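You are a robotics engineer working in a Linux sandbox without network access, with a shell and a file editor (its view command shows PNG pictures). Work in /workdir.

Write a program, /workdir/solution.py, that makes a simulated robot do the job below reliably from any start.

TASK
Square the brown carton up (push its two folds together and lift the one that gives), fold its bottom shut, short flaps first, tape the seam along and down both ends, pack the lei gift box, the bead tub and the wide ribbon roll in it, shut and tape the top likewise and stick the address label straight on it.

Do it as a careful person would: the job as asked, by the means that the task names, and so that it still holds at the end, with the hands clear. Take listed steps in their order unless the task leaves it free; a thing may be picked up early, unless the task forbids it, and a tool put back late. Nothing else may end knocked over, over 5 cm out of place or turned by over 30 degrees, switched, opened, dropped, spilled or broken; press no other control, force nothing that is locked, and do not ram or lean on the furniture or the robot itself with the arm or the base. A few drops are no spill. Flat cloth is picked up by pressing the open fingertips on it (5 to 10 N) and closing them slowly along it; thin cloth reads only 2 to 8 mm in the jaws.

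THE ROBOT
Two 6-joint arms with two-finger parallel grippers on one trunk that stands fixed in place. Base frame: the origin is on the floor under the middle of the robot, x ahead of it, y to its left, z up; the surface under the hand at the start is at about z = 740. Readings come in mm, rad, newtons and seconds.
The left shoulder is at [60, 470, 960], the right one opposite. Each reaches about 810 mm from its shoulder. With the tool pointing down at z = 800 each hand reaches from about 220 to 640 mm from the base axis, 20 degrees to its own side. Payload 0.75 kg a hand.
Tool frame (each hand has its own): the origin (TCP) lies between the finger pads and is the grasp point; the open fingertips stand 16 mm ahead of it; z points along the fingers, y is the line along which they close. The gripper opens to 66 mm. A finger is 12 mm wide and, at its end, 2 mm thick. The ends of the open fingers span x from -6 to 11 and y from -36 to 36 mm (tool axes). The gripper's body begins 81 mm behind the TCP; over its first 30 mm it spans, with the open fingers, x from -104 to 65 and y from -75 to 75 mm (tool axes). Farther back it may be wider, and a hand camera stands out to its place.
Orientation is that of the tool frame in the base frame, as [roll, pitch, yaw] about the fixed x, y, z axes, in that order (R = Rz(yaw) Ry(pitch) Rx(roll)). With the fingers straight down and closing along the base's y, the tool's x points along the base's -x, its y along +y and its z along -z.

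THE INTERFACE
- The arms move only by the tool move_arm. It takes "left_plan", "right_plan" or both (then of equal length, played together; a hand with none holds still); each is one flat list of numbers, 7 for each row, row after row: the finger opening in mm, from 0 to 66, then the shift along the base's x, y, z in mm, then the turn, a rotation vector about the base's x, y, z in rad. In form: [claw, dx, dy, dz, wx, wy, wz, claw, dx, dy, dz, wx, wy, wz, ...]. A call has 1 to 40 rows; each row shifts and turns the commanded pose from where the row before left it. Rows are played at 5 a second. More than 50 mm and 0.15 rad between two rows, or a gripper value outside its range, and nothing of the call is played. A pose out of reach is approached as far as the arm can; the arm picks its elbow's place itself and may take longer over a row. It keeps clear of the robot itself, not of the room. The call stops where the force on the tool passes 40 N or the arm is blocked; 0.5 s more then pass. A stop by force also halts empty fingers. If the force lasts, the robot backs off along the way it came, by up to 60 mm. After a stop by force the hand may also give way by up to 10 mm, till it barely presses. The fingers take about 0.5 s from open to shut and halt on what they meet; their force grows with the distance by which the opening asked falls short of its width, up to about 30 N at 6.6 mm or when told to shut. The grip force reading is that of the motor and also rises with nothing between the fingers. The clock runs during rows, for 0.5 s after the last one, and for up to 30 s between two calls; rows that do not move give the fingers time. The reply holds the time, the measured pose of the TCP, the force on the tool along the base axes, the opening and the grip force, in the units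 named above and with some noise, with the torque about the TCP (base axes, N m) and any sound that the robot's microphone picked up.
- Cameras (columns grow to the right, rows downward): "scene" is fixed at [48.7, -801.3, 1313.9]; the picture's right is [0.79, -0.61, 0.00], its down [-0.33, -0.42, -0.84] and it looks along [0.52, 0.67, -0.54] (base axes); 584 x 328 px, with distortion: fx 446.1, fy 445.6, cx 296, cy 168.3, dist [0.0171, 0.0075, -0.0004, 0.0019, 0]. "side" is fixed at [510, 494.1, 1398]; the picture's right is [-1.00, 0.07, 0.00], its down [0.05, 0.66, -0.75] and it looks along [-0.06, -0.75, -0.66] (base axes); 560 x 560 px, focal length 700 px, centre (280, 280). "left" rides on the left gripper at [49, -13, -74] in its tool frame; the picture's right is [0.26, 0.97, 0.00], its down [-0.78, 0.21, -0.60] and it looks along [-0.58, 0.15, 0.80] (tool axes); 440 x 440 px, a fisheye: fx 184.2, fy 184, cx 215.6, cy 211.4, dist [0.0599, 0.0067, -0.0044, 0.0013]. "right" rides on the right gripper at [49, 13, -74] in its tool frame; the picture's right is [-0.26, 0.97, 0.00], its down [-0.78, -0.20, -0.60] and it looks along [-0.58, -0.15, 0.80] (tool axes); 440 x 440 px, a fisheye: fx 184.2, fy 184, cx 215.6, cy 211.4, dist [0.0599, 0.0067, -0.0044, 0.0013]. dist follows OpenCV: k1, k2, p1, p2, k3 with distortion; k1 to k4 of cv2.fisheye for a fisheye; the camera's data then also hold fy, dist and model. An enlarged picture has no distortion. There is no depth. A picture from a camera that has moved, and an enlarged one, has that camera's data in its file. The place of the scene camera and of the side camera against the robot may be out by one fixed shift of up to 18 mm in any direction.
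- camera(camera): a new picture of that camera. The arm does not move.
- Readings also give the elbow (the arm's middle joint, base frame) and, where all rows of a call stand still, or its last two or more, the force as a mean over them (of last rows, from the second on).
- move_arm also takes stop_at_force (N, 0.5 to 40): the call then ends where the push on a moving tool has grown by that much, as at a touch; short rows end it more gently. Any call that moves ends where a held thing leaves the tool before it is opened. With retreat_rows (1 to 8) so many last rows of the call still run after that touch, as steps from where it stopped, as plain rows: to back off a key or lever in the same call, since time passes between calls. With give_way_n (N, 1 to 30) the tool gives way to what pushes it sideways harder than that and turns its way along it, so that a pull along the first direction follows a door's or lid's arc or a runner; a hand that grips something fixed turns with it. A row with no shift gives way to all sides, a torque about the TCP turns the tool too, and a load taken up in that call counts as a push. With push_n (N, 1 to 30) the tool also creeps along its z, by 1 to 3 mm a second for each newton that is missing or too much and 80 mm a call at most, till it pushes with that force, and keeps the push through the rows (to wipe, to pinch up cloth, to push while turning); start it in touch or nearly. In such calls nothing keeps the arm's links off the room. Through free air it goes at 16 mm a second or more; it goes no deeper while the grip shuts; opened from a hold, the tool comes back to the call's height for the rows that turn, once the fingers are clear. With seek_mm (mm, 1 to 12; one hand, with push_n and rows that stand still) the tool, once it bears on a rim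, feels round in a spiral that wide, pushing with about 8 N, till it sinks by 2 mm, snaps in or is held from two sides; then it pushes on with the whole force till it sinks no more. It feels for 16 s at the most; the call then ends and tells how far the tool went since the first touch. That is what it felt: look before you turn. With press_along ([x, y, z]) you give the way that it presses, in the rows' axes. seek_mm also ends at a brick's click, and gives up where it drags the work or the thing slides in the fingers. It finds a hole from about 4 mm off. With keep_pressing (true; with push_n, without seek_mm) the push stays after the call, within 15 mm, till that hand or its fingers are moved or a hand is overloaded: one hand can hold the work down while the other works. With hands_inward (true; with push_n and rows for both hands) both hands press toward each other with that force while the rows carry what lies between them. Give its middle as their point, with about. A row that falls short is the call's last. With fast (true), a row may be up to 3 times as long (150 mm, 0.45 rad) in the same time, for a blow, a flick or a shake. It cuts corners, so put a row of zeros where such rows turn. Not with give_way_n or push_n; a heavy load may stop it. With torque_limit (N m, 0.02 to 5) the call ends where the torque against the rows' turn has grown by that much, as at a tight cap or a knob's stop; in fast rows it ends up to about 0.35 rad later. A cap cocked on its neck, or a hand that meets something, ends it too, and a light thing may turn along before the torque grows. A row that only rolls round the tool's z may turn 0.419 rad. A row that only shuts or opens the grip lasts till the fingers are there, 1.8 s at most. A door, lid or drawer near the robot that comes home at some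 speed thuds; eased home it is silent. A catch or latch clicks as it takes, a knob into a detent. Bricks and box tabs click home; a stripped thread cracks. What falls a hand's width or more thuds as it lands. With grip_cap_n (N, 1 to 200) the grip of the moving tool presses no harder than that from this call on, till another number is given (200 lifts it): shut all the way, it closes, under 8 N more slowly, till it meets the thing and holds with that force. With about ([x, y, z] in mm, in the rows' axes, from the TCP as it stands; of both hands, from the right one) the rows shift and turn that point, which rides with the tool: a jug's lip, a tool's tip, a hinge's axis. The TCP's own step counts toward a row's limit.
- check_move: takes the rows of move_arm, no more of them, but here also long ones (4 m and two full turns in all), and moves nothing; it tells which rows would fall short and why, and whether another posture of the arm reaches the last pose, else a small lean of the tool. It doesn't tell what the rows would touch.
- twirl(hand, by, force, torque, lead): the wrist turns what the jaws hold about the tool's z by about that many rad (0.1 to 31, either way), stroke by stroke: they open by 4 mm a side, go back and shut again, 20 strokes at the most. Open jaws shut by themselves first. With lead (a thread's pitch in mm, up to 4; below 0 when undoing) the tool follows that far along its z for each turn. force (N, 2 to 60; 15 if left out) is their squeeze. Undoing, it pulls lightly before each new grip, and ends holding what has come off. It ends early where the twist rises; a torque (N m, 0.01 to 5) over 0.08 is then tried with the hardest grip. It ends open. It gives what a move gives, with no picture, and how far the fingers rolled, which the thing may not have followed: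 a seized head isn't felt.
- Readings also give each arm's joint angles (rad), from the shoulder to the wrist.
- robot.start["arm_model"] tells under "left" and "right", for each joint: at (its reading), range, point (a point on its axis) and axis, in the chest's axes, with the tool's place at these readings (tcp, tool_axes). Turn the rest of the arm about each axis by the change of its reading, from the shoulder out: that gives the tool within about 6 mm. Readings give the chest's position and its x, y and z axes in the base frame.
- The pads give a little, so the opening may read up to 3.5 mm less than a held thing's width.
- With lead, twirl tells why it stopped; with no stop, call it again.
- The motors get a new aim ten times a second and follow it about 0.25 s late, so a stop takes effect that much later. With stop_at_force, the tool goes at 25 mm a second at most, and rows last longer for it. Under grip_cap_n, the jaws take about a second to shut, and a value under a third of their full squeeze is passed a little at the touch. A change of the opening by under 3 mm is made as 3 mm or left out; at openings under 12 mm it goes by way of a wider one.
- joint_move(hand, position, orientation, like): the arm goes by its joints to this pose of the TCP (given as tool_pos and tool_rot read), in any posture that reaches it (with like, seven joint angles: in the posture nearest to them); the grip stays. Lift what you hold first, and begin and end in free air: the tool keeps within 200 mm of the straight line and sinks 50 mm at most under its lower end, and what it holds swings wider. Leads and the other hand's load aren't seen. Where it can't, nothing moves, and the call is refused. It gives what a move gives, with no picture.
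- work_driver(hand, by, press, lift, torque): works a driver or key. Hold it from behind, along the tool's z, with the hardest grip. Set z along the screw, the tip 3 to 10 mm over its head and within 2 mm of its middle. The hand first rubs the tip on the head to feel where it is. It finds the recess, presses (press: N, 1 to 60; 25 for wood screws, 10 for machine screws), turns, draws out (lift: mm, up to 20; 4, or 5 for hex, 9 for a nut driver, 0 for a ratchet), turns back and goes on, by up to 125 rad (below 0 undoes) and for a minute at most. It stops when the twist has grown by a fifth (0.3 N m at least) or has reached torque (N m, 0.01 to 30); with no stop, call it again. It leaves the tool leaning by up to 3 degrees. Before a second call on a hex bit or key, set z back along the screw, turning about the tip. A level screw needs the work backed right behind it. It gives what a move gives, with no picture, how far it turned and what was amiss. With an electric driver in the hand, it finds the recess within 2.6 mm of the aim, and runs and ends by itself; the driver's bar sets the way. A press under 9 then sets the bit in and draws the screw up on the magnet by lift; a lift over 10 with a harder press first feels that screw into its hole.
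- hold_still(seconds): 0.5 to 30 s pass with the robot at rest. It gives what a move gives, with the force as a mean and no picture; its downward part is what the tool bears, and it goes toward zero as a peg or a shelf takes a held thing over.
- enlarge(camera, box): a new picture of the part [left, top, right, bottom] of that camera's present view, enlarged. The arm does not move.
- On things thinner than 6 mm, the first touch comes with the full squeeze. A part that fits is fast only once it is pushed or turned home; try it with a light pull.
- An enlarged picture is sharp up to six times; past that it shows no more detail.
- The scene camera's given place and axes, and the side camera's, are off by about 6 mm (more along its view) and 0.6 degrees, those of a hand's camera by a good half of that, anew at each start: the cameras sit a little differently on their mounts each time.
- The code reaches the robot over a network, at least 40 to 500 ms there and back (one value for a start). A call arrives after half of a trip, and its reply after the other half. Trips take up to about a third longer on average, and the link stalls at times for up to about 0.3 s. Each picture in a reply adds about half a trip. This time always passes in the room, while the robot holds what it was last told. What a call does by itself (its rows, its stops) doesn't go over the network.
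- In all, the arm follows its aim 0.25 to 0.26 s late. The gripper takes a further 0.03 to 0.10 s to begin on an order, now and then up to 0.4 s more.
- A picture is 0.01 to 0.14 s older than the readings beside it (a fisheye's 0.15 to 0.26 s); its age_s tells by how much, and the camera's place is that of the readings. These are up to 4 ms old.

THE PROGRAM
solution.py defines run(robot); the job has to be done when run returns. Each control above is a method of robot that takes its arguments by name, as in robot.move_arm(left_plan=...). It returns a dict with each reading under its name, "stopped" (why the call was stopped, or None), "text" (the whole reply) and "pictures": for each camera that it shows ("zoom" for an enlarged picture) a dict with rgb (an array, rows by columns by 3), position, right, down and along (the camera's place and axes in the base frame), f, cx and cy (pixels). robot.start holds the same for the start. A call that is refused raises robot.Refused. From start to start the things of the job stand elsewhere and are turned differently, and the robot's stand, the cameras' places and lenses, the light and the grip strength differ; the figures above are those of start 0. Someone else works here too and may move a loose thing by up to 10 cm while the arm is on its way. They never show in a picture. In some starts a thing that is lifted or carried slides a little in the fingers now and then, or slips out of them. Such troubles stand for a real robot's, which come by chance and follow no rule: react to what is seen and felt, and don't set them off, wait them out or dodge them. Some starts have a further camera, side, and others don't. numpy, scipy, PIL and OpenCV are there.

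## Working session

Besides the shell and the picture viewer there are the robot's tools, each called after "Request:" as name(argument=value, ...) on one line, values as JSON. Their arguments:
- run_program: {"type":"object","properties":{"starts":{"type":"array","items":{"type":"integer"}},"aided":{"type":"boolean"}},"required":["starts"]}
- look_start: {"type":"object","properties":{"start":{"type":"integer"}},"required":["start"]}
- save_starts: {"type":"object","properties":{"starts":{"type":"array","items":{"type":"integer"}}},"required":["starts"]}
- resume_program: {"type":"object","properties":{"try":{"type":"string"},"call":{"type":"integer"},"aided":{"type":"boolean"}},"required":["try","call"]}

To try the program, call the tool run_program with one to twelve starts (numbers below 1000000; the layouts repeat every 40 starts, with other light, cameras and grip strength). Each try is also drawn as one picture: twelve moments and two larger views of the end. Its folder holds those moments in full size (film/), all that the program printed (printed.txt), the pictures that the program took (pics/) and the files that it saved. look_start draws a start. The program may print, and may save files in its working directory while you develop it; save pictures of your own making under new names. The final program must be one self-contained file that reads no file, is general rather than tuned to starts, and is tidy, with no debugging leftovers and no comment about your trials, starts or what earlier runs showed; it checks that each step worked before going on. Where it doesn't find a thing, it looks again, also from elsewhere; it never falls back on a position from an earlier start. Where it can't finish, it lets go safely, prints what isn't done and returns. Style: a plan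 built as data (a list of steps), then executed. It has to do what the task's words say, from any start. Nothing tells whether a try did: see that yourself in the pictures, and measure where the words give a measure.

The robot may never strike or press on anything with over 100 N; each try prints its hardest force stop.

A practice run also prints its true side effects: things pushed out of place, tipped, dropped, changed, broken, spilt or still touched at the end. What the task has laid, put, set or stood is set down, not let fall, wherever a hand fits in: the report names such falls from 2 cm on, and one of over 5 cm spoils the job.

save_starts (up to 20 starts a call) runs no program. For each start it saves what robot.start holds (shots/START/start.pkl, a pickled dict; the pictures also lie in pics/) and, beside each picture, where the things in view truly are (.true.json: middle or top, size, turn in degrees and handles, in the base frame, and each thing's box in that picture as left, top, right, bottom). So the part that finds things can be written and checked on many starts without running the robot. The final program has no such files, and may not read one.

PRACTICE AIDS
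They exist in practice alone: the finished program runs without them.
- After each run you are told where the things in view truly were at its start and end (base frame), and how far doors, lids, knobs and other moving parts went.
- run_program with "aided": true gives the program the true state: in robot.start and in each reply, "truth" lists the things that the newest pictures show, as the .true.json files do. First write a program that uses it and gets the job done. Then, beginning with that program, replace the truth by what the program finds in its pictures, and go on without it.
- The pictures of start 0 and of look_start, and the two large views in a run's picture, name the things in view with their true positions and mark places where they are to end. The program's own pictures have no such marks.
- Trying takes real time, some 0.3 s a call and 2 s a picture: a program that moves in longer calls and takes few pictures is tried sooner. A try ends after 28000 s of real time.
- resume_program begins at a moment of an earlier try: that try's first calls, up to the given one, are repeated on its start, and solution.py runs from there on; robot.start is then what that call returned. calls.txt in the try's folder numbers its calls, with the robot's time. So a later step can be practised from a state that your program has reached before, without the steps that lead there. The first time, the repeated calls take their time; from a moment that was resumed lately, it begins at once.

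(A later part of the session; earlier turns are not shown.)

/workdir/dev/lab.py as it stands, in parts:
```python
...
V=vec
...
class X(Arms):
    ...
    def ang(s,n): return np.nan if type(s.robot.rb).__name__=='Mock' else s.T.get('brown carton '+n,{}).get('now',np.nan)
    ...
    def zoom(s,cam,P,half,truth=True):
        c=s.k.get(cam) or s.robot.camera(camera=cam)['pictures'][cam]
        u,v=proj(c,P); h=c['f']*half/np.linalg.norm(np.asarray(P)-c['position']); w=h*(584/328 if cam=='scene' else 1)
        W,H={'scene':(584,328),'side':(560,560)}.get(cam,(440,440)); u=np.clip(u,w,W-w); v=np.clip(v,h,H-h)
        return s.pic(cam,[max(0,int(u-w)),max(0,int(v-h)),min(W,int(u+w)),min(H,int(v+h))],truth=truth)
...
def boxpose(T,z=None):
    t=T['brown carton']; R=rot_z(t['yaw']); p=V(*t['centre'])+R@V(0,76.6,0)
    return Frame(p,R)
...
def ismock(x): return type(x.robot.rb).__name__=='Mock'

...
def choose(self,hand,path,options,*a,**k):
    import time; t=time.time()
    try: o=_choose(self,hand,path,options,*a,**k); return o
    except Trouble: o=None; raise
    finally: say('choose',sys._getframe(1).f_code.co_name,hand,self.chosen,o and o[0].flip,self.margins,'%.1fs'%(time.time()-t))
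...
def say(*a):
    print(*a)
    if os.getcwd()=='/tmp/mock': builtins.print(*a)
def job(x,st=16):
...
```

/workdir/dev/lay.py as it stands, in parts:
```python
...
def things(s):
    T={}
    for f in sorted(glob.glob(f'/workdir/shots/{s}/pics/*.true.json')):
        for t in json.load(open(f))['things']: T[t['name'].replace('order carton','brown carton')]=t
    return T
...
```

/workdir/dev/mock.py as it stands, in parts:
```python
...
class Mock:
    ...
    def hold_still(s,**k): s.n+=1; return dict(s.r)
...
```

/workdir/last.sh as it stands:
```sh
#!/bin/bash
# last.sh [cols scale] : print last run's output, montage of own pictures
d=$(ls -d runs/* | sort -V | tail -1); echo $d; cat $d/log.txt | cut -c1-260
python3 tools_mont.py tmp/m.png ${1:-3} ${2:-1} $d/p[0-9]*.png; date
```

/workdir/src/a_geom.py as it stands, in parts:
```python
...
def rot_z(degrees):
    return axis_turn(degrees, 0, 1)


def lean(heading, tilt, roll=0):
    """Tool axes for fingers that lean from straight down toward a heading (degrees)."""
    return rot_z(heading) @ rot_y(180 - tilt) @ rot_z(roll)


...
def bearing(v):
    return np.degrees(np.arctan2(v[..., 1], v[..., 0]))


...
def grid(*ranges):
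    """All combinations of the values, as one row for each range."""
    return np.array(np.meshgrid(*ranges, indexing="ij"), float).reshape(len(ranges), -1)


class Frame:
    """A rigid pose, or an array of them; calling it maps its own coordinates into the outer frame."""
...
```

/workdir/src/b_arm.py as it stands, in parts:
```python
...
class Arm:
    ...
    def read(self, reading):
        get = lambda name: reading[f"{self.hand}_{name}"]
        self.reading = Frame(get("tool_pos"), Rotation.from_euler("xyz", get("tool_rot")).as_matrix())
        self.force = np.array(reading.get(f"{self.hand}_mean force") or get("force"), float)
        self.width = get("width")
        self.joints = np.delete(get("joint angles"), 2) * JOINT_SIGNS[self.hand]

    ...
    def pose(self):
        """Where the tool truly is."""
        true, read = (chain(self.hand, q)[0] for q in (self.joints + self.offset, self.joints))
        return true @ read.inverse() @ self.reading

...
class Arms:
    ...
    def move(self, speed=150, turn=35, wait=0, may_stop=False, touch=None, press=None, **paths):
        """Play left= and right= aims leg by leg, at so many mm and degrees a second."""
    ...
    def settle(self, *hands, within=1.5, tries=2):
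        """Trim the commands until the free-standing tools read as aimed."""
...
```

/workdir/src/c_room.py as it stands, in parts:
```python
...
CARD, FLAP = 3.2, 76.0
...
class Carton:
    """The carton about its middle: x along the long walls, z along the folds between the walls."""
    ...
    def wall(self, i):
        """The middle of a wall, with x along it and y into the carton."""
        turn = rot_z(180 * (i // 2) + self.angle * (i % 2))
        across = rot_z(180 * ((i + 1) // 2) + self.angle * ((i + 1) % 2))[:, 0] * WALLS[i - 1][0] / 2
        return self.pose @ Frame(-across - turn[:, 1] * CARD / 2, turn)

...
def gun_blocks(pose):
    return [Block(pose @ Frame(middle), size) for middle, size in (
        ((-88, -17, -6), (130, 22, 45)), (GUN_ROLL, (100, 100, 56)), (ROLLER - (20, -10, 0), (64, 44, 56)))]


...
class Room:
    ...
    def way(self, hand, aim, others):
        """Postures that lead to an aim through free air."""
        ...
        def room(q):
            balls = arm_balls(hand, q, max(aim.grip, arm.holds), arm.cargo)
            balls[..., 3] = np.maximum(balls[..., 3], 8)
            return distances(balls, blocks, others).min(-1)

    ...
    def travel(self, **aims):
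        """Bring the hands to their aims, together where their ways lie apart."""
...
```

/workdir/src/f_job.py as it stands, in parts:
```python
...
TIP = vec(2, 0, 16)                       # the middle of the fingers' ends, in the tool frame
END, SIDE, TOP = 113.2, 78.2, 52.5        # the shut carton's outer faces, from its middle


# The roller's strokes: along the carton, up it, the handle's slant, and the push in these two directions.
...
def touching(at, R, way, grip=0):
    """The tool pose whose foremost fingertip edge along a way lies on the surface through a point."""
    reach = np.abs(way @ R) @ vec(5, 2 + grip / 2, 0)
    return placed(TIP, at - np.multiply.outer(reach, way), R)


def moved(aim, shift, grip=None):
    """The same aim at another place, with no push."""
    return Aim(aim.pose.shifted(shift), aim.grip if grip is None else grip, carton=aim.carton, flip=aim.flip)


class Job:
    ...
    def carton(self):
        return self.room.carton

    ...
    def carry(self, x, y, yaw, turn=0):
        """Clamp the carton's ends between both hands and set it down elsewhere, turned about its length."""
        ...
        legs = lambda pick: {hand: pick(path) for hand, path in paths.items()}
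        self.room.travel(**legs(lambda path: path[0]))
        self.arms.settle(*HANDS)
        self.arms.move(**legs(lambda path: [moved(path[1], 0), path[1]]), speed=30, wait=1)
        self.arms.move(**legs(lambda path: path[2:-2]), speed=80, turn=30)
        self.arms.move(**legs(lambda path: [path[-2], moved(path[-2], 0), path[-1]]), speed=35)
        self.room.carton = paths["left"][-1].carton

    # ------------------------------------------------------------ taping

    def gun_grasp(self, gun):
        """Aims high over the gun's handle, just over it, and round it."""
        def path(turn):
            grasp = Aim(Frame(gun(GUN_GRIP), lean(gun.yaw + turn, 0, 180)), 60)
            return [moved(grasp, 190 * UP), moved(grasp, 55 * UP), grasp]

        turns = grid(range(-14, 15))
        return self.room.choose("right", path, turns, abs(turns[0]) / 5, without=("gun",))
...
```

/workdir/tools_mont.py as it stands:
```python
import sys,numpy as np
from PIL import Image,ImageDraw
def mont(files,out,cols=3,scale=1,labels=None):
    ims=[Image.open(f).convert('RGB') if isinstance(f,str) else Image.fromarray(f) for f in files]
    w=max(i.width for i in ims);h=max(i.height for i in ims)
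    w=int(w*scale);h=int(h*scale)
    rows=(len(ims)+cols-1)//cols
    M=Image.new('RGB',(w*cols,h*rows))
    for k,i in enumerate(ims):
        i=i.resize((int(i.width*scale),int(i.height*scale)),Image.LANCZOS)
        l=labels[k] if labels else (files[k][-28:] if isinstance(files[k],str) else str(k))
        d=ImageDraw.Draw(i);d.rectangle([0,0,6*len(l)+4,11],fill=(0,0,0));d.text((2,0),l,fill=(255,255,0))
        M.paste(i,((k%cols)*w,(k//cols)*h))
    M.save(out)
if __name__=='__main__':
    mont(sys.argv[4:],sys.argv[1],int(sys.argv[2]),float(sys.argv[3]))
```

```bash
cd /workdir && python3 - <<'E'
p='src/f_job.py'; s=open(p).read()
s=s.replace('''    # ------------------------------------------------------------ taping
''','''    # ------------------------------------------------------------ folding the flaps

    def folded(self, flaps, angle):
        return replace(self.carton, upper=tuple(angle if i in flaps else a for i, a in enumerate(self.carton.upper)))

    def fold_plan(self, flaps, angles, reaches, places):
        """For each hand, aims that bend its flap from outside through the angles, so far from the crease."""
        def path(i, grip, place, heading, tilt, last_tilt, roll):
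            aims = []
            for angle, reach, part in zip(angles, reaches, np.linspace(0, 1, len(angles))):
                flap = self.carton.flap(i, max(angle, 0))
                edge = self.carton.flap(i, angle)(0, 0, FLAP) - flap(0, 0, FLAP)
                R = lean(bearing(self.carton.wall(i).R[:, 1]) + heading, tilt + part * (last_tilt - tilt), roll)
                at = flap(0, -CARD / 2, reach) + edge + self.carton.pose.way(place, 0, 0)
                force = CREASE_MOMENT / reach * np.clip((angle - self.carton.upper[i]) / 40, 0, 1)
                aims.append(Aim(touching(at, R, flap.R[:, 1], grip), grip, force * flap.R[:, 1],
                                self.folded(flaps.values(), angle + 6)))
            return aims

        options = grid(places, range(-90, 91, 15), (15, 30, 40, 50), (5, 15, 25, 35, 50), range(0, 360, 30))
        paths = {}
        for hand, grip in (("left", 0), ("right", 44)):
            place, heading, tilt, last_tilt, roll = options
            askew = abs(lean(heading, tilt, roll)[:, 0, 1]) + abs(lean(heading, last_tilt, roll)[:, 2, 1]) / 2
            paths[hand] = self.room.choose(hand, lambda *o: path(flaps[hand], grip, *o), options,
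                                           askew * grip / 60 + last_tilt / 300, paths.get("left", []), least=-9)
            options = options[:, place == self.room.chosen[0]]
        return paths

    def fold(self, paths, seconds):
        """Bend two flaps toward each other and hold them till their creases have set."""
        self.room.travel(**{hand: path[0] for hand, path in paths.items()})
        self.arms.settle(*HANDS)
        self.arms.move(**{hand: path[1:] for hand, path in paths.items()}, speed=45)
        self.arms.robot.hold_still(seconds=seconds)

    def fold_short_flaps(self, most=138):
        angles = np.r_[min(self.carton.upper[1::2]) - 14, np.linspace(5, most, 9)]
        paths = self.fold_plan({"left": 3, "right": 1}, angles, np.interp(angles, (0, 130), (60, 32)), (0,))
        self.fold(paths, 8)
        self.arms.move(**{hand: [moved(aim, 0) for aim in path[:4:-1]] + [moved(path[5], 25 * UP)]
                          for hand, path in paths.items()}, speed=70)
        self.room.carton = self.folded((1, 3), 85)

    def fold_long_flaps(self):
        angles = np.r_[min(self.carton.upper[::2]) - 14, np.linspace(5, 90, 7)]
        paths = self.fold_plan({"left": 2, "right": 0}, angles, np.interp(angles, (0, 90), (58, 48)),
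                               (-20, 0, 20, 40))
        self.fold(paths, 8)
        self.arms.move(**{hand: [moved(aim, 0) for aim in path[:1:-1]] + [moved(path[2], 20 * UP)]
                          for hand, path in paths.items()}, speed=70)
        self.room.carton = self.folded((0, 2), 50)

    # ------------------------------------------------------------ taping
''')
s=s.replace('''outer faces, from its middle
''','''outer faces, from its middle
CREASE_MOMENT = 210.0                     # N mm that a crease takes to bend
''')
open(p,'w').write(s)
p='dev/lab.py'; s=open(p).read()
s+='''def truecarton(x,j,end='bottom'):
    if ismock(x): return
    T=x.T; up=list(j.carton.upper); P=boxpose(T); names=('front','right','back','left')
    if end=='top':
        t=T['brown carton']; P=Frame(V(*t['centre'])-rot_z(t['yaw'])@V(0,76.6,0),rot_z(t['yaw'])); names=('back','right','front','left')
    for i,n in enumerate(names):
        a=x.ang(f'{n} {end} flap')
        if a==a: up[i]=a
    j.room.carton=replace(j.carton,pose=P,upper=tuple(up)); say('  carton',P.p,P.yaw,up)
'''
open(p,'w').write(s)
E
cat > solution.py <<'E'
import sys; sys.path.insert(0,'/workdir/dev')
from lab import *
@guarded
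def run(robot):
    x=X(robot,('056_start16',92)); L=x['left']; R=x['right']; x.quiet=True
    j=job(x); j.room.carton=Carton(boxpose(x.T)); j.gun_home=x.k['gun']; j.room.things['gun']=gun_blocks(j.gun_home)
    def look(): x.zoom('side',(370,-150,880),200); truecarton(x,j)
    j.carry(390,-190,-50); look()
    f=j.fold
    def fold(p,s): f(p,s); say([x[h].pose.p-x[h].aim.pose.p for h in HANDS]); x.zoom('side',(370,-150,880),200)
    j.__class__.fold=lambda self,p,s: fold(p,s)
    j.fold_short_flaps(128); look()
    j.fold_long_flaps(); look()
E
python3 dev/mock.py 16 2>&1| tail -12
```

```text
choose carry_plan left [  0.  24. 270.   0.] -1 [128.6  39.5  18.6  13.5] 0.1s
choose carry_plan right [ 0. 24. 60. -8.] 1 [51.  62.6  5.1 28.8] 0.0s
choose fold_plan left [ 0.  0. 50. 35.  0.] 1 [45.6 11.7 24.3  5. ] 0.3s
choose fold_plan right [  0. -15.  50.   5. 120.] 1 [84.2 54.  24.9 12.4] 0.3s
[array([-10.9,   7. , -19.3]), array([  7.5, -12.9,  -7.3])]
choose fold_plan left [-20.  60.  50.  50. 180.] 1 [26.8 19.8 19.4  9.6] 0.2s
choose fold_plan right [-20.  45.  50.   5.  60.] 1 [170.5  36.8  38.9  14.2] 0.1s
[array([ -3.3,   2.8, -18.9]), array([ 1.1, -1.1, -4.2])]
mock ok
```

Request:
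resume_program(try="056_start16", call=92, aided=true)

```text
start 16: the program ran to its end; ended at 307 s after 20 calls; force stops 1, the hardest at 52 N; side effects: order carton right bottom is still touched; order carton left bottom is still touched; order carton back bottom is still touched; picture: runs/078_start16/film.png
truly, at the start (base frame, mm): brown carton middle [479.0, -87.0, 742.0], turned -92.0 degrees; lei gift box middle [495.0, 193.0, 763.0], turned -97.0 degrees; brown carton inside top [434.0, -86.0, 818.0], turned -92.0 degrees; bead tub middle [427.0, 246.0, 767.0], turned -99.0 degrees; wide ribbon roll middle [414.0, 165.0, 764.0], turned -109.0 degrees; address label middle [626.0, 151.0, 815.0], turned -99.0 degrees; order tray middle [455.0, 199.0, 746.0], turned -99.0 degrees; brown carton front bottom flap middle [390.0, -84.0, 742.0], turned to 0.0 degrees (shut 90.0, open 0.0); brown carton back bottom flap middle [386.0, -234.0, 751.0], turned to 0.0 degrees (shut 90.0, open 0.0); brown carton left bottom flap middle [395.0, -49.0, 748.0], turned to 0.0 degrees (shut 90.0, open 0.0); brown carton right bottom flap middle [388.0, -269.0, 744.0], turned to -0.0 degrees (shut 90.0, open 0.0); brown carton back wall middle [474.0, -237.0, 751.0], turned to 178.0 degrees (shut 90.0, open 0.0); brown carton left wall middle [480.0, -52.0, 748.0], turned to 2.0 degrees (shut 90.0, open 0.0); brown carton right wall middle [473.0, -272.0, 744.0], turned to 2.0 degrees (shut 90.0, open 0.0); label feeder middle [651.0, 146.0, 777.0], turned -99.0 degrees; brown carton left top flap middle [565.0, -54.0, 748.0], turned to 0.0 degrees (shut 90.0, open 0.0)
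truly, at the end (base frame, mm): brown carton middle [311.0, -279.0, 866.0], turned -22.0 degrees; lei gift box middle [495.0, 193.0, 763.0], turned -97.0 degrees; brown carton inside top [340.0, -208.0, 911.0], turned -22.0 degrees; bead tub middle [427.0, 246.0, 767.0], turned -99.0 degrees; wide ribbon roll middle [414.0, 165.0, 764.0], turned -109.0 degrees; address label middle [626.0, 151.0, 815.0], turned -99.0 degrees; brown carton right bottom flap middle [449.0, -248.0, 936.0], turned to 54.0 degrees (shut 90.0, open 0.0); brown carton left bottom flap middle [270.0, -190.0, 951.0], turned to 13.8 degrees (shut 90.0, open 0.0); brown carton back bottom flap middle [431.0, -155.0, 950.0], turned to -33.6 degrees (shut 90.0, open 0.0); brown carton right wall middle [470.0, -270.0, 867.0], turned to 64.8 degrees (shut 90.0, open 0.0); brown carton left wall middle [264.0, -183.0, 867.0], turned to 64.8 degrees (shut 90.0, open 0.0); brown carton back wall middle [423.0, -174.0, 867.0], turned to 115.2 degrees (shut 90.0, open 0.0); brown carton front bottom flap middle [310.0, -282.0, 955.0], turned to -3.8 degrees (shut 90.0, open 0.0); brown carton left top flap middle [264.0, -183.0, 782.0], turned to -0.0 degrees (shut 90.0, open 0.0); brown carton right top flap middle [470.0, -270.0, 782.0], turned to -0.1 degrees (shut 90.0, open 0.0); brown carton back top flap middle [423.0, -175.0, 778.0], turned to 1.2 degrees (shut 90.0, open 0.0)
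truly, parts that move: brown carton front bottom flap turns from 90 (shut) to 0 (open) degrees: 0 at the start, -3.8 to 0 on the way, -3.8 at the end; brown carton back bottom flap turns from 90 (shut) to 0 (open) degrees: 0 at the start, -33.7 to 0 on the way, -33.6 at the end; brown carton left bottom flap turns from 90 (shut) to 0 (open) degrees: 0 at the start, 0 to 13.8 on the way, 13.8 at the end; brown carton right bottom flap turns from 90 (shut) to 0 (open) degrees: -0 at the start, -0 to 54.1 on the way, 54 at the end; brown carton back wall turns from 90 (shut) to 0 (open) degrees: 178 at the start, 49 to 178 on the way, 115.2 at the end; brown carton left wall turns from 90 (shut) to 0 (open) degrees: 2 at the start, 2 to 131 on the way, 64.8 at the end; brown carton right wall turns from 90 (shut) to 0 (open) degrees: 2 at the start, 2 to 131 on the way, 64.8 at the end; brown carton left top flap turns from 90 (shut) to 0 (open) degrees: 0 at the start, 0 to 0 on the way, -0 at the end
```

```bash
cd /workdir && ./last.sh 5 0.55 | grep -v choose
```

```text
runs/078_start16
103 TRUTH wl=87.1 wr=87.1 carton[327, -241, 866] y-48 t90
  carton [ 383.9 -189.7  866. ] -48.00000000000001 [0.0, 1.4, -1.1, 0.4]
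TROUBLE a move ended early: stopped in row 18 (right hand): the force on the tool passed its limit at 52 N (the readin
111 TRUTH Bb=-33.6 Bf=-3.8 Bl=13.8 Br=54 wl=64.8 wr=64.8 carton[311, -279, 866] y-22 t90
ENDED a move ended early: stopped in row 18 (right hand): the force on the tool passed its limit at 52 N (
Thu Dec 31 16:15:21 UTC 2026
```

View /workdir/tmp/m.png

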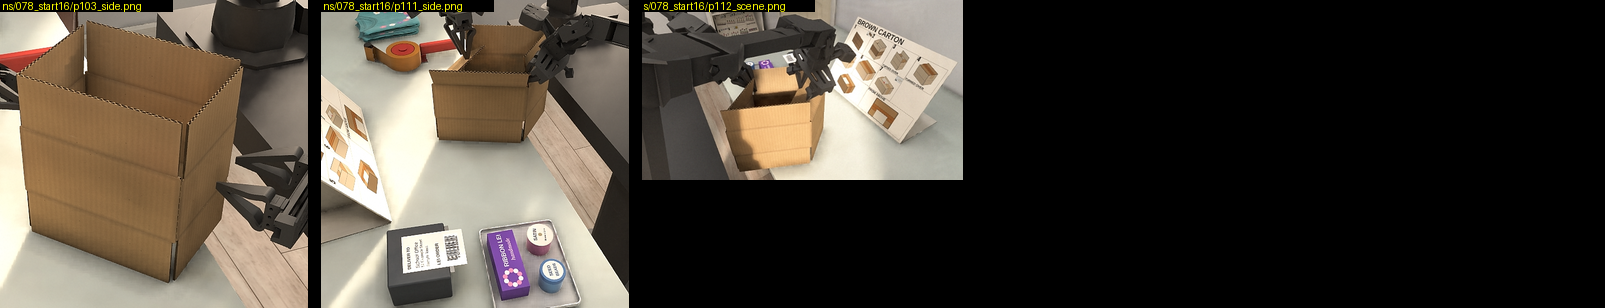

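```bash
cd /workdir; python3 - <<'E'
p='src/f_job.py'; s=open(p).read()
a=s.index("    def fold_plan("); b=s.index("    # ------------------------------------------------------------ taping")
s=s[:a]+'''    def fold_plan(self, flaps, angles, reaches, styles):
        """For each hand, aims that bend its flap from outside through the angles, so far from the crease."""
        def path(i, grip, place, heading, tilt, last_tilt, roll):
            aims = []
            for angle, reach, part in zip(angles, reaches, np.linspace(0, 1, len(angles))):
                flap = self.carton.flap(i, max(angle, 0))
                edge = self.carton.flap(i, angle)(0, 0, FLAP) - flap(0, 0, FLAP)
                R = lean(bearing(self.carton.wall(i).R[:, 1]) + heading, tilt + part * (last_tilt - tilt), roll)
                at = flap(0, -CARD / 2, reach) + edge + self.carton.pose.way(place, 0, 0)
                force = CREASE_MOMENT / reach * np.clip((angle - self.carton.upper[i]) / 40, 0, 1)
                aims.append(Aim(touching(at, R, flap.R[:, 1], grip), grip, force * flap.R[:, 1],
                                self.folded(flaps.values(), angle + 6)))
            return aims

        paths = {}
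        for hand, (grip, options) in styles.items():
            if paths:
                options = options[:, options[0] == self.room.chosen[0]]
            paths[hand] = self.room.choose(hand, lambda *o: path(flaps[hand], grip, *o), options, options[3] / 300,
                                           paths.get(OTHER[hand], []), least=-9)
        return paths

    def fold(self, paths, seconds, back):
        """Bend two flaps toward each other, hold them till their creases have set, and ease off."""
        self.room.travel(**{hand: path[0] for hand, path in paths.items()})
        self.arms.settle(*HANDS)
        self.arms.move(**{hand: path[1:] for hand, path in paths.items()}, speed=45)
        self.arms.robot.hold_still(seconds=seconds)
        self.note()
        self.arms.move(**{hand: [moved(aim, 0) for aim in path[back:][::-1]] for hand, path in paths.items()},
                       speed=80)

    def fold_short_flaps(self, most=138):
        """Level pads keep the limp tube square while the flaps go in; then the flaps are overbent from above."""
        flaps = {"left": 3, "right": 1}
        level = 56, grid(0, 0, (92, 86), (80, 72, 64), (0, 180))
        angles = np.r_[-16, np.linspace(0, 82, 7)]
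        self.fold(self.fold_plan(flaps, angles, [52] * 8, dict.fromkeys(HANDS, level)), 4, 1)
        self.room.carton = self.folded((1, 3), 40)
        self.look()
        steep = 56, grid(0, 0, (20, 30, 40), (24, 28, 32), (0, 180))
        angles = np.linspace(min(self.carton.upper[1::2]) - 15, most, 9)
        reaches = np.interp(angles, (40, 130), (56, 32))
        self.fold(self.fold_plan(flaps, angles, reaches, dict.fromkeys(HANDS, steep)), 8, 1)
        self.room.carton = self.folded((1, 3), 85)

    def fold_long_flaps(self):
        angles = np.r_[min(self.carton.upper[::2]) - 14, np.linspace(5, 90, 7)]
        places = (-20, 0, 20)
        styles = {"right": (60, grid(places, 0, (20, 28, 60, 75), (0, 15, 28, 60), (0, 180))),
                  "left": (0, grid(places, range(0, 91, 15), (30, 40, 50, 60), (30, 40, 50, 60), range(0, 360, 30)))}
        self.fold(self.fold_plan({"left": 2, "right": 0}, angles, np.interp(angles, (0, 90), (58, 48)), styles), 8, 2)
        self.room.carton = self.folded((0, 2), 50)

'''+s[b:]
open(p,'w').write(s)
E
cat > solution.py <<'E'
import sys; sys.path.insert(0,'/workdir/dev')
from lab import *
@guarded
def run(robot):
    x=X(robot,('056_start16',92)); L=x['left']; R=x['right']; x.quiet=True
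    j=job(x); j.room.carton=Carton(boxpose(x.T)); j.gun_home=x.k['gun']; j.room.things['gun']=gun_blocks(j.gun_home)
    def look(*a): x.zoom('side',(370,-180,880),200); truecarton(x,j)
    def note(*a): say([x[h].pose.p-x[h].aim.pose.p for h in HANDS]); x.zoom('side',(370,-180,880),200)
    Job.look=look; Job.note=note
    j.carry(385,-205,-57); look()
    j.fold_short_flaps(128); look()
    j.fold_long_flaps(); look()
E
python3 dev/mock.py 16 2>&1| grep -v array | tail -12
```

```text
choose carry_plan left [  0.  24. 270.   0.] -1 [128.6  36.9  18.6  14.4] 0.1s
choose carry_plan right [ 0. 24. 60. -8.] 1 [90.2 62.6 10.7 28.8] 0.0s
choose fold_plan left [ 0.  0. 92. 72.  0.] -1 [112.6   1.7  28.5   7.8] 0.0s
choose fold_plan right [  0.   0.  86.  64. 180.] 1 [84.3 80.2  3.4 10.7] 0.0s
choose fold_plan left [ 0.  0. 40. 32.  0.] 1 [24.1 28.3 19.7  1.2] 0.0s
choose fold_plan right [  0.   0.  40.  32. 180.] 1 [113.7  62.1  29.7   2.1] 0.0s
choose fold_plan right [-20.   0.  20.   0.   0.] 1 [168.5  37.8  50.2  16.7] 0.0s
choose fold_plan left [-20.  60.  60.  60. 180.] 1 [19.5 18.  16.4  3.7] 0.1s
mock ok
```

Request:
resume_program(try="056_start16", call=92, aided=true)

```text
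start 16: the program ran to its end; ended at 348 s after 36 calls; force stops 1, the hardest at 41 N; side effects: order carton back bottom is still touched; order carton front bottom is still touched; picture: runs/079_start16/film.png
truly, at the start (base frame, mm): brown carton middle [479.0, -87.0, 742.0], turned -92.0 degrees; lei gift box middle [495.0, 193.0, 763.0], turned -97.0 degrees; brown carton inside top [434.0, -86.0, 818.0], turned -92.0 degrees; bead tub middle [427.0, 246.0, 767.0], turned -99.0 degrees; wide ribbon roll middle [414.0, 165.0, 764.0], turned -109.0 degrees; address label middle [626.0, 151.0, 815.0], turned -99.0 degrees; order tray middle [455.0, 199.0, 746.0], turned -99.0 degrees; brown carton front bottom flap middle [390.0, -84.0, 742.0], turned to 0.0 degrees (shut 90.0, open 0.0); brown carton back bottom flap middle [386.0, -234.0, 751.0], turned to 0.0 degrees (shut 90.0, open 0.0); brown carton left bottom flap middle [395.0, -49.0, 748.0], turned to 0.0 degrees (shut 90.0, open 0.0); brown carton right bottom flap middle [388.0, -269.0, 744.0], turned to -0.0 degrees (shut 90.0, open 0.0); brown carton back wall middle [474.0, -237.0, 751.0], turned to 178.0 degrees (shut 90.0, open 0.0); brown carton left wall middle [480.0, -52.0, 748.0], turned to 2.0 degrees (shut 90.0, open 0.0); brown carton right wall middle [473.0, -272.0, 744.0], turned to 2.0 degrees (shut 90.0, open 0.0); label feeder middle [651.0, 146.0, 777.0], turned -99.0 degrees; brown carton left top flap middle [565.0, -54.0, 748.0], turned to 0.0 degrees (shut 90.0, open 0.0)
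truly, at the end (base frame, mm): brown carton middle [354.0, -234.0, 867.0], turned -53.0 degrees; lei gift box middle [495.0, 193.0, 763.0], turned -97.0 degrees; bead tub middle [427.0, 246.0, 767.0], turned -99.0 degrees; wide ribbon roll middle [414.0, 165.0, 764.0], turned -109.0 degrees; address label middle [626.0, 151.0, 815.0], turned -99.0 degrees; brown carton back bottom flap middle [476.0, -144.0, 951.0], turned to 8.0 degrees (shut 90.0, open 0.0); brown carton front bottom flap middle [364.0, -227.0, 955.0], turned to 14.1 degrees (shut 90.0, open 0.0); brown carton left bottom flap middle [373.0, -127.0, 919.0], turned to 78.7 degrees (shut 90.0, open 0.0); brown carton back wall middle [478.0, -142.0, 862.0], turned to 90.1 degrees (shut 90.0, open 0.0); brown carton left wall middle [349.0, -98.0, 865.0], turned to 89.9 degrees (shut 90.0, open 0.0); brown carton right bottom flap middle [462.0, -247.0, 919.0], turned to 78.7 degrees (shut 90.0, open 0.0); brown carton front top flap middle [352.0, -236.0, 778.0], turned to -0.9 degrees (shut 90.0, open 0.0); brown carton right wall middle [483.0, -278.0, 865.0], turned to 89.9 degrees (shut 90.0, open 0.0); brown carton back top flap middle [466.0, -151.0, 776.0], turned to 18.4 degrees (shut 90.0, open 0.0); brown carton left top flap middle [347.0, -100.0, 780.0], turned to -0.3 degrees (shut 90.0, open 0.0); brown carton right top flap middle [481.0, -279.0, 780.0], turned to 0.2 degrees (shut 90.0, open 0.0)
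truly, parts that move: brown carton front bottom flap turns from 90 (shut) to 0 (open) degrees: 0 at the start, -1 to 14.1 on the way, 14.1 at the end; brown carton back bottom flap turns from 90 (shut) to 0 (open) degrees: 0 at the start, -1.1 to 8.2 on the way, 8 at the end; brown carton left bottom flap turns from 90 (shut) to 0 (open) degrees: 0 at the start, 0 to 130.6 on the way, 78.7 at the end; brown carton right bottom flap turns from 90 (shut) to 0 (open) degrees: -0 at the start, -0 to 129.6 on the way, 78.7 at the end; brown carton back wall turns from 90 (shut) to 0 (open) degrees: 178 at the start, 88.6 to 178 on the way, 90.1 at the end; brown carton left wall turns from 90 (shut) to 0 (open) degrees: 2 at the start, 2 to 91.4 on the way, 89.9 at the end; brown carton right wall turns from 90 (shut) to 0 (open) degrees: 2 at the start, 2 to 91.4 on the way, 89.9 at the end; brown carton left top flap turns from 90 (shut) to 0 (open) degrees: 0 at the start, -0.3 to 0 on the way, -0.3 at the end
```

```bash
cd /workdir && ./last.sh 4 0.55 | grep -v "choose\|^  carton"
```

```text
runs/079_start16
103 TRUTH wl=86.9 wr=86.9 carton[317, -248, 866] y-55 t90
[array([-5.2, -1. , -7.2]), array([ 1.1,  0.3, -0.9])]
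109 TRUTH Bl=93.6 Br=85.8 wl=87.4 wr=87.4 carton[315, -251, 866] y-53 t90
111 TRUTH Bl=53.7 Br=48.9 wl=87.4 wr=87.4 carton[315, -251, 866] y-53 t90
[array([ 0.8,  3.8, -1.1]), array([ 1.8,  0.9, -1.5])]
121 TRUTH Bl=131 Br=130 wl=89.3 wr=89.3 carton[315, -249, 866] y-53 t90
123 TRUTH Bl=78.3 Br=77.7 wl=88.6 wr=88.6 carton[315, -250, 866] y-53 t90
TROUBLE a move ended early: stopped in row 15 (right hand): the force on the tool passed its limit at 41 N (the readin
127 TRUTH Bb=8.1 Bf=14.1 Bl=78.7 Br=78.7 Tb=18.4 wl=89.9 wr=89.9 carton[354, -234, 867] y-53 t92
ENDED a move ended early: stopped in row 15 (right hand): the force on the tool passed its limit at 41 N (
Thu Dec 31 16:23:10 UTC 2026
```

View /workdir/tmp/m.png

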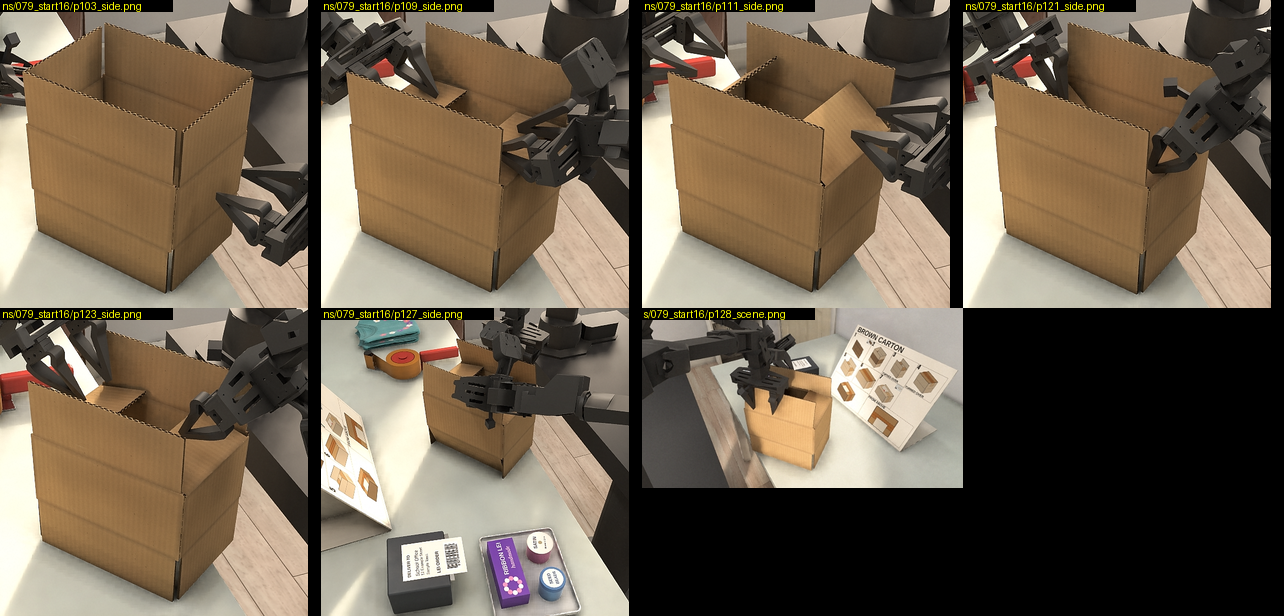

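```bash
cd /workdir; ls; ls src dev; wc -l src/* dev/*.py
```

```text
dev
last.sh
old
pics
runs
shots
solution.py
src
start0
tmp
tools_mont.py
dev:
__pycache__
exp.py
g.py
kin.py
lab.py
lay.py
mock.py
sfm.py
sfm2.py
top.py

src:
__pycache__
a_geom.py
b_arm.py
c_room.py
f_job.py
      0 src/__pycache__
    112 src/a_geom.py
    232 src/b_arm.py
    241 src/c_room.py
    221 src/f_job.py
     95 dev/exp.py
     14 dev/g.py
     48 dev/kin.py
    126 dev/lab.py
     15 dev/lay.py
     48 dev/mock.py
     58 dev/sfm.py
     41 dev/sfm2.py
     18 dev/top.py
   1269 totalwc: src/__pycache__: Is a directory
```

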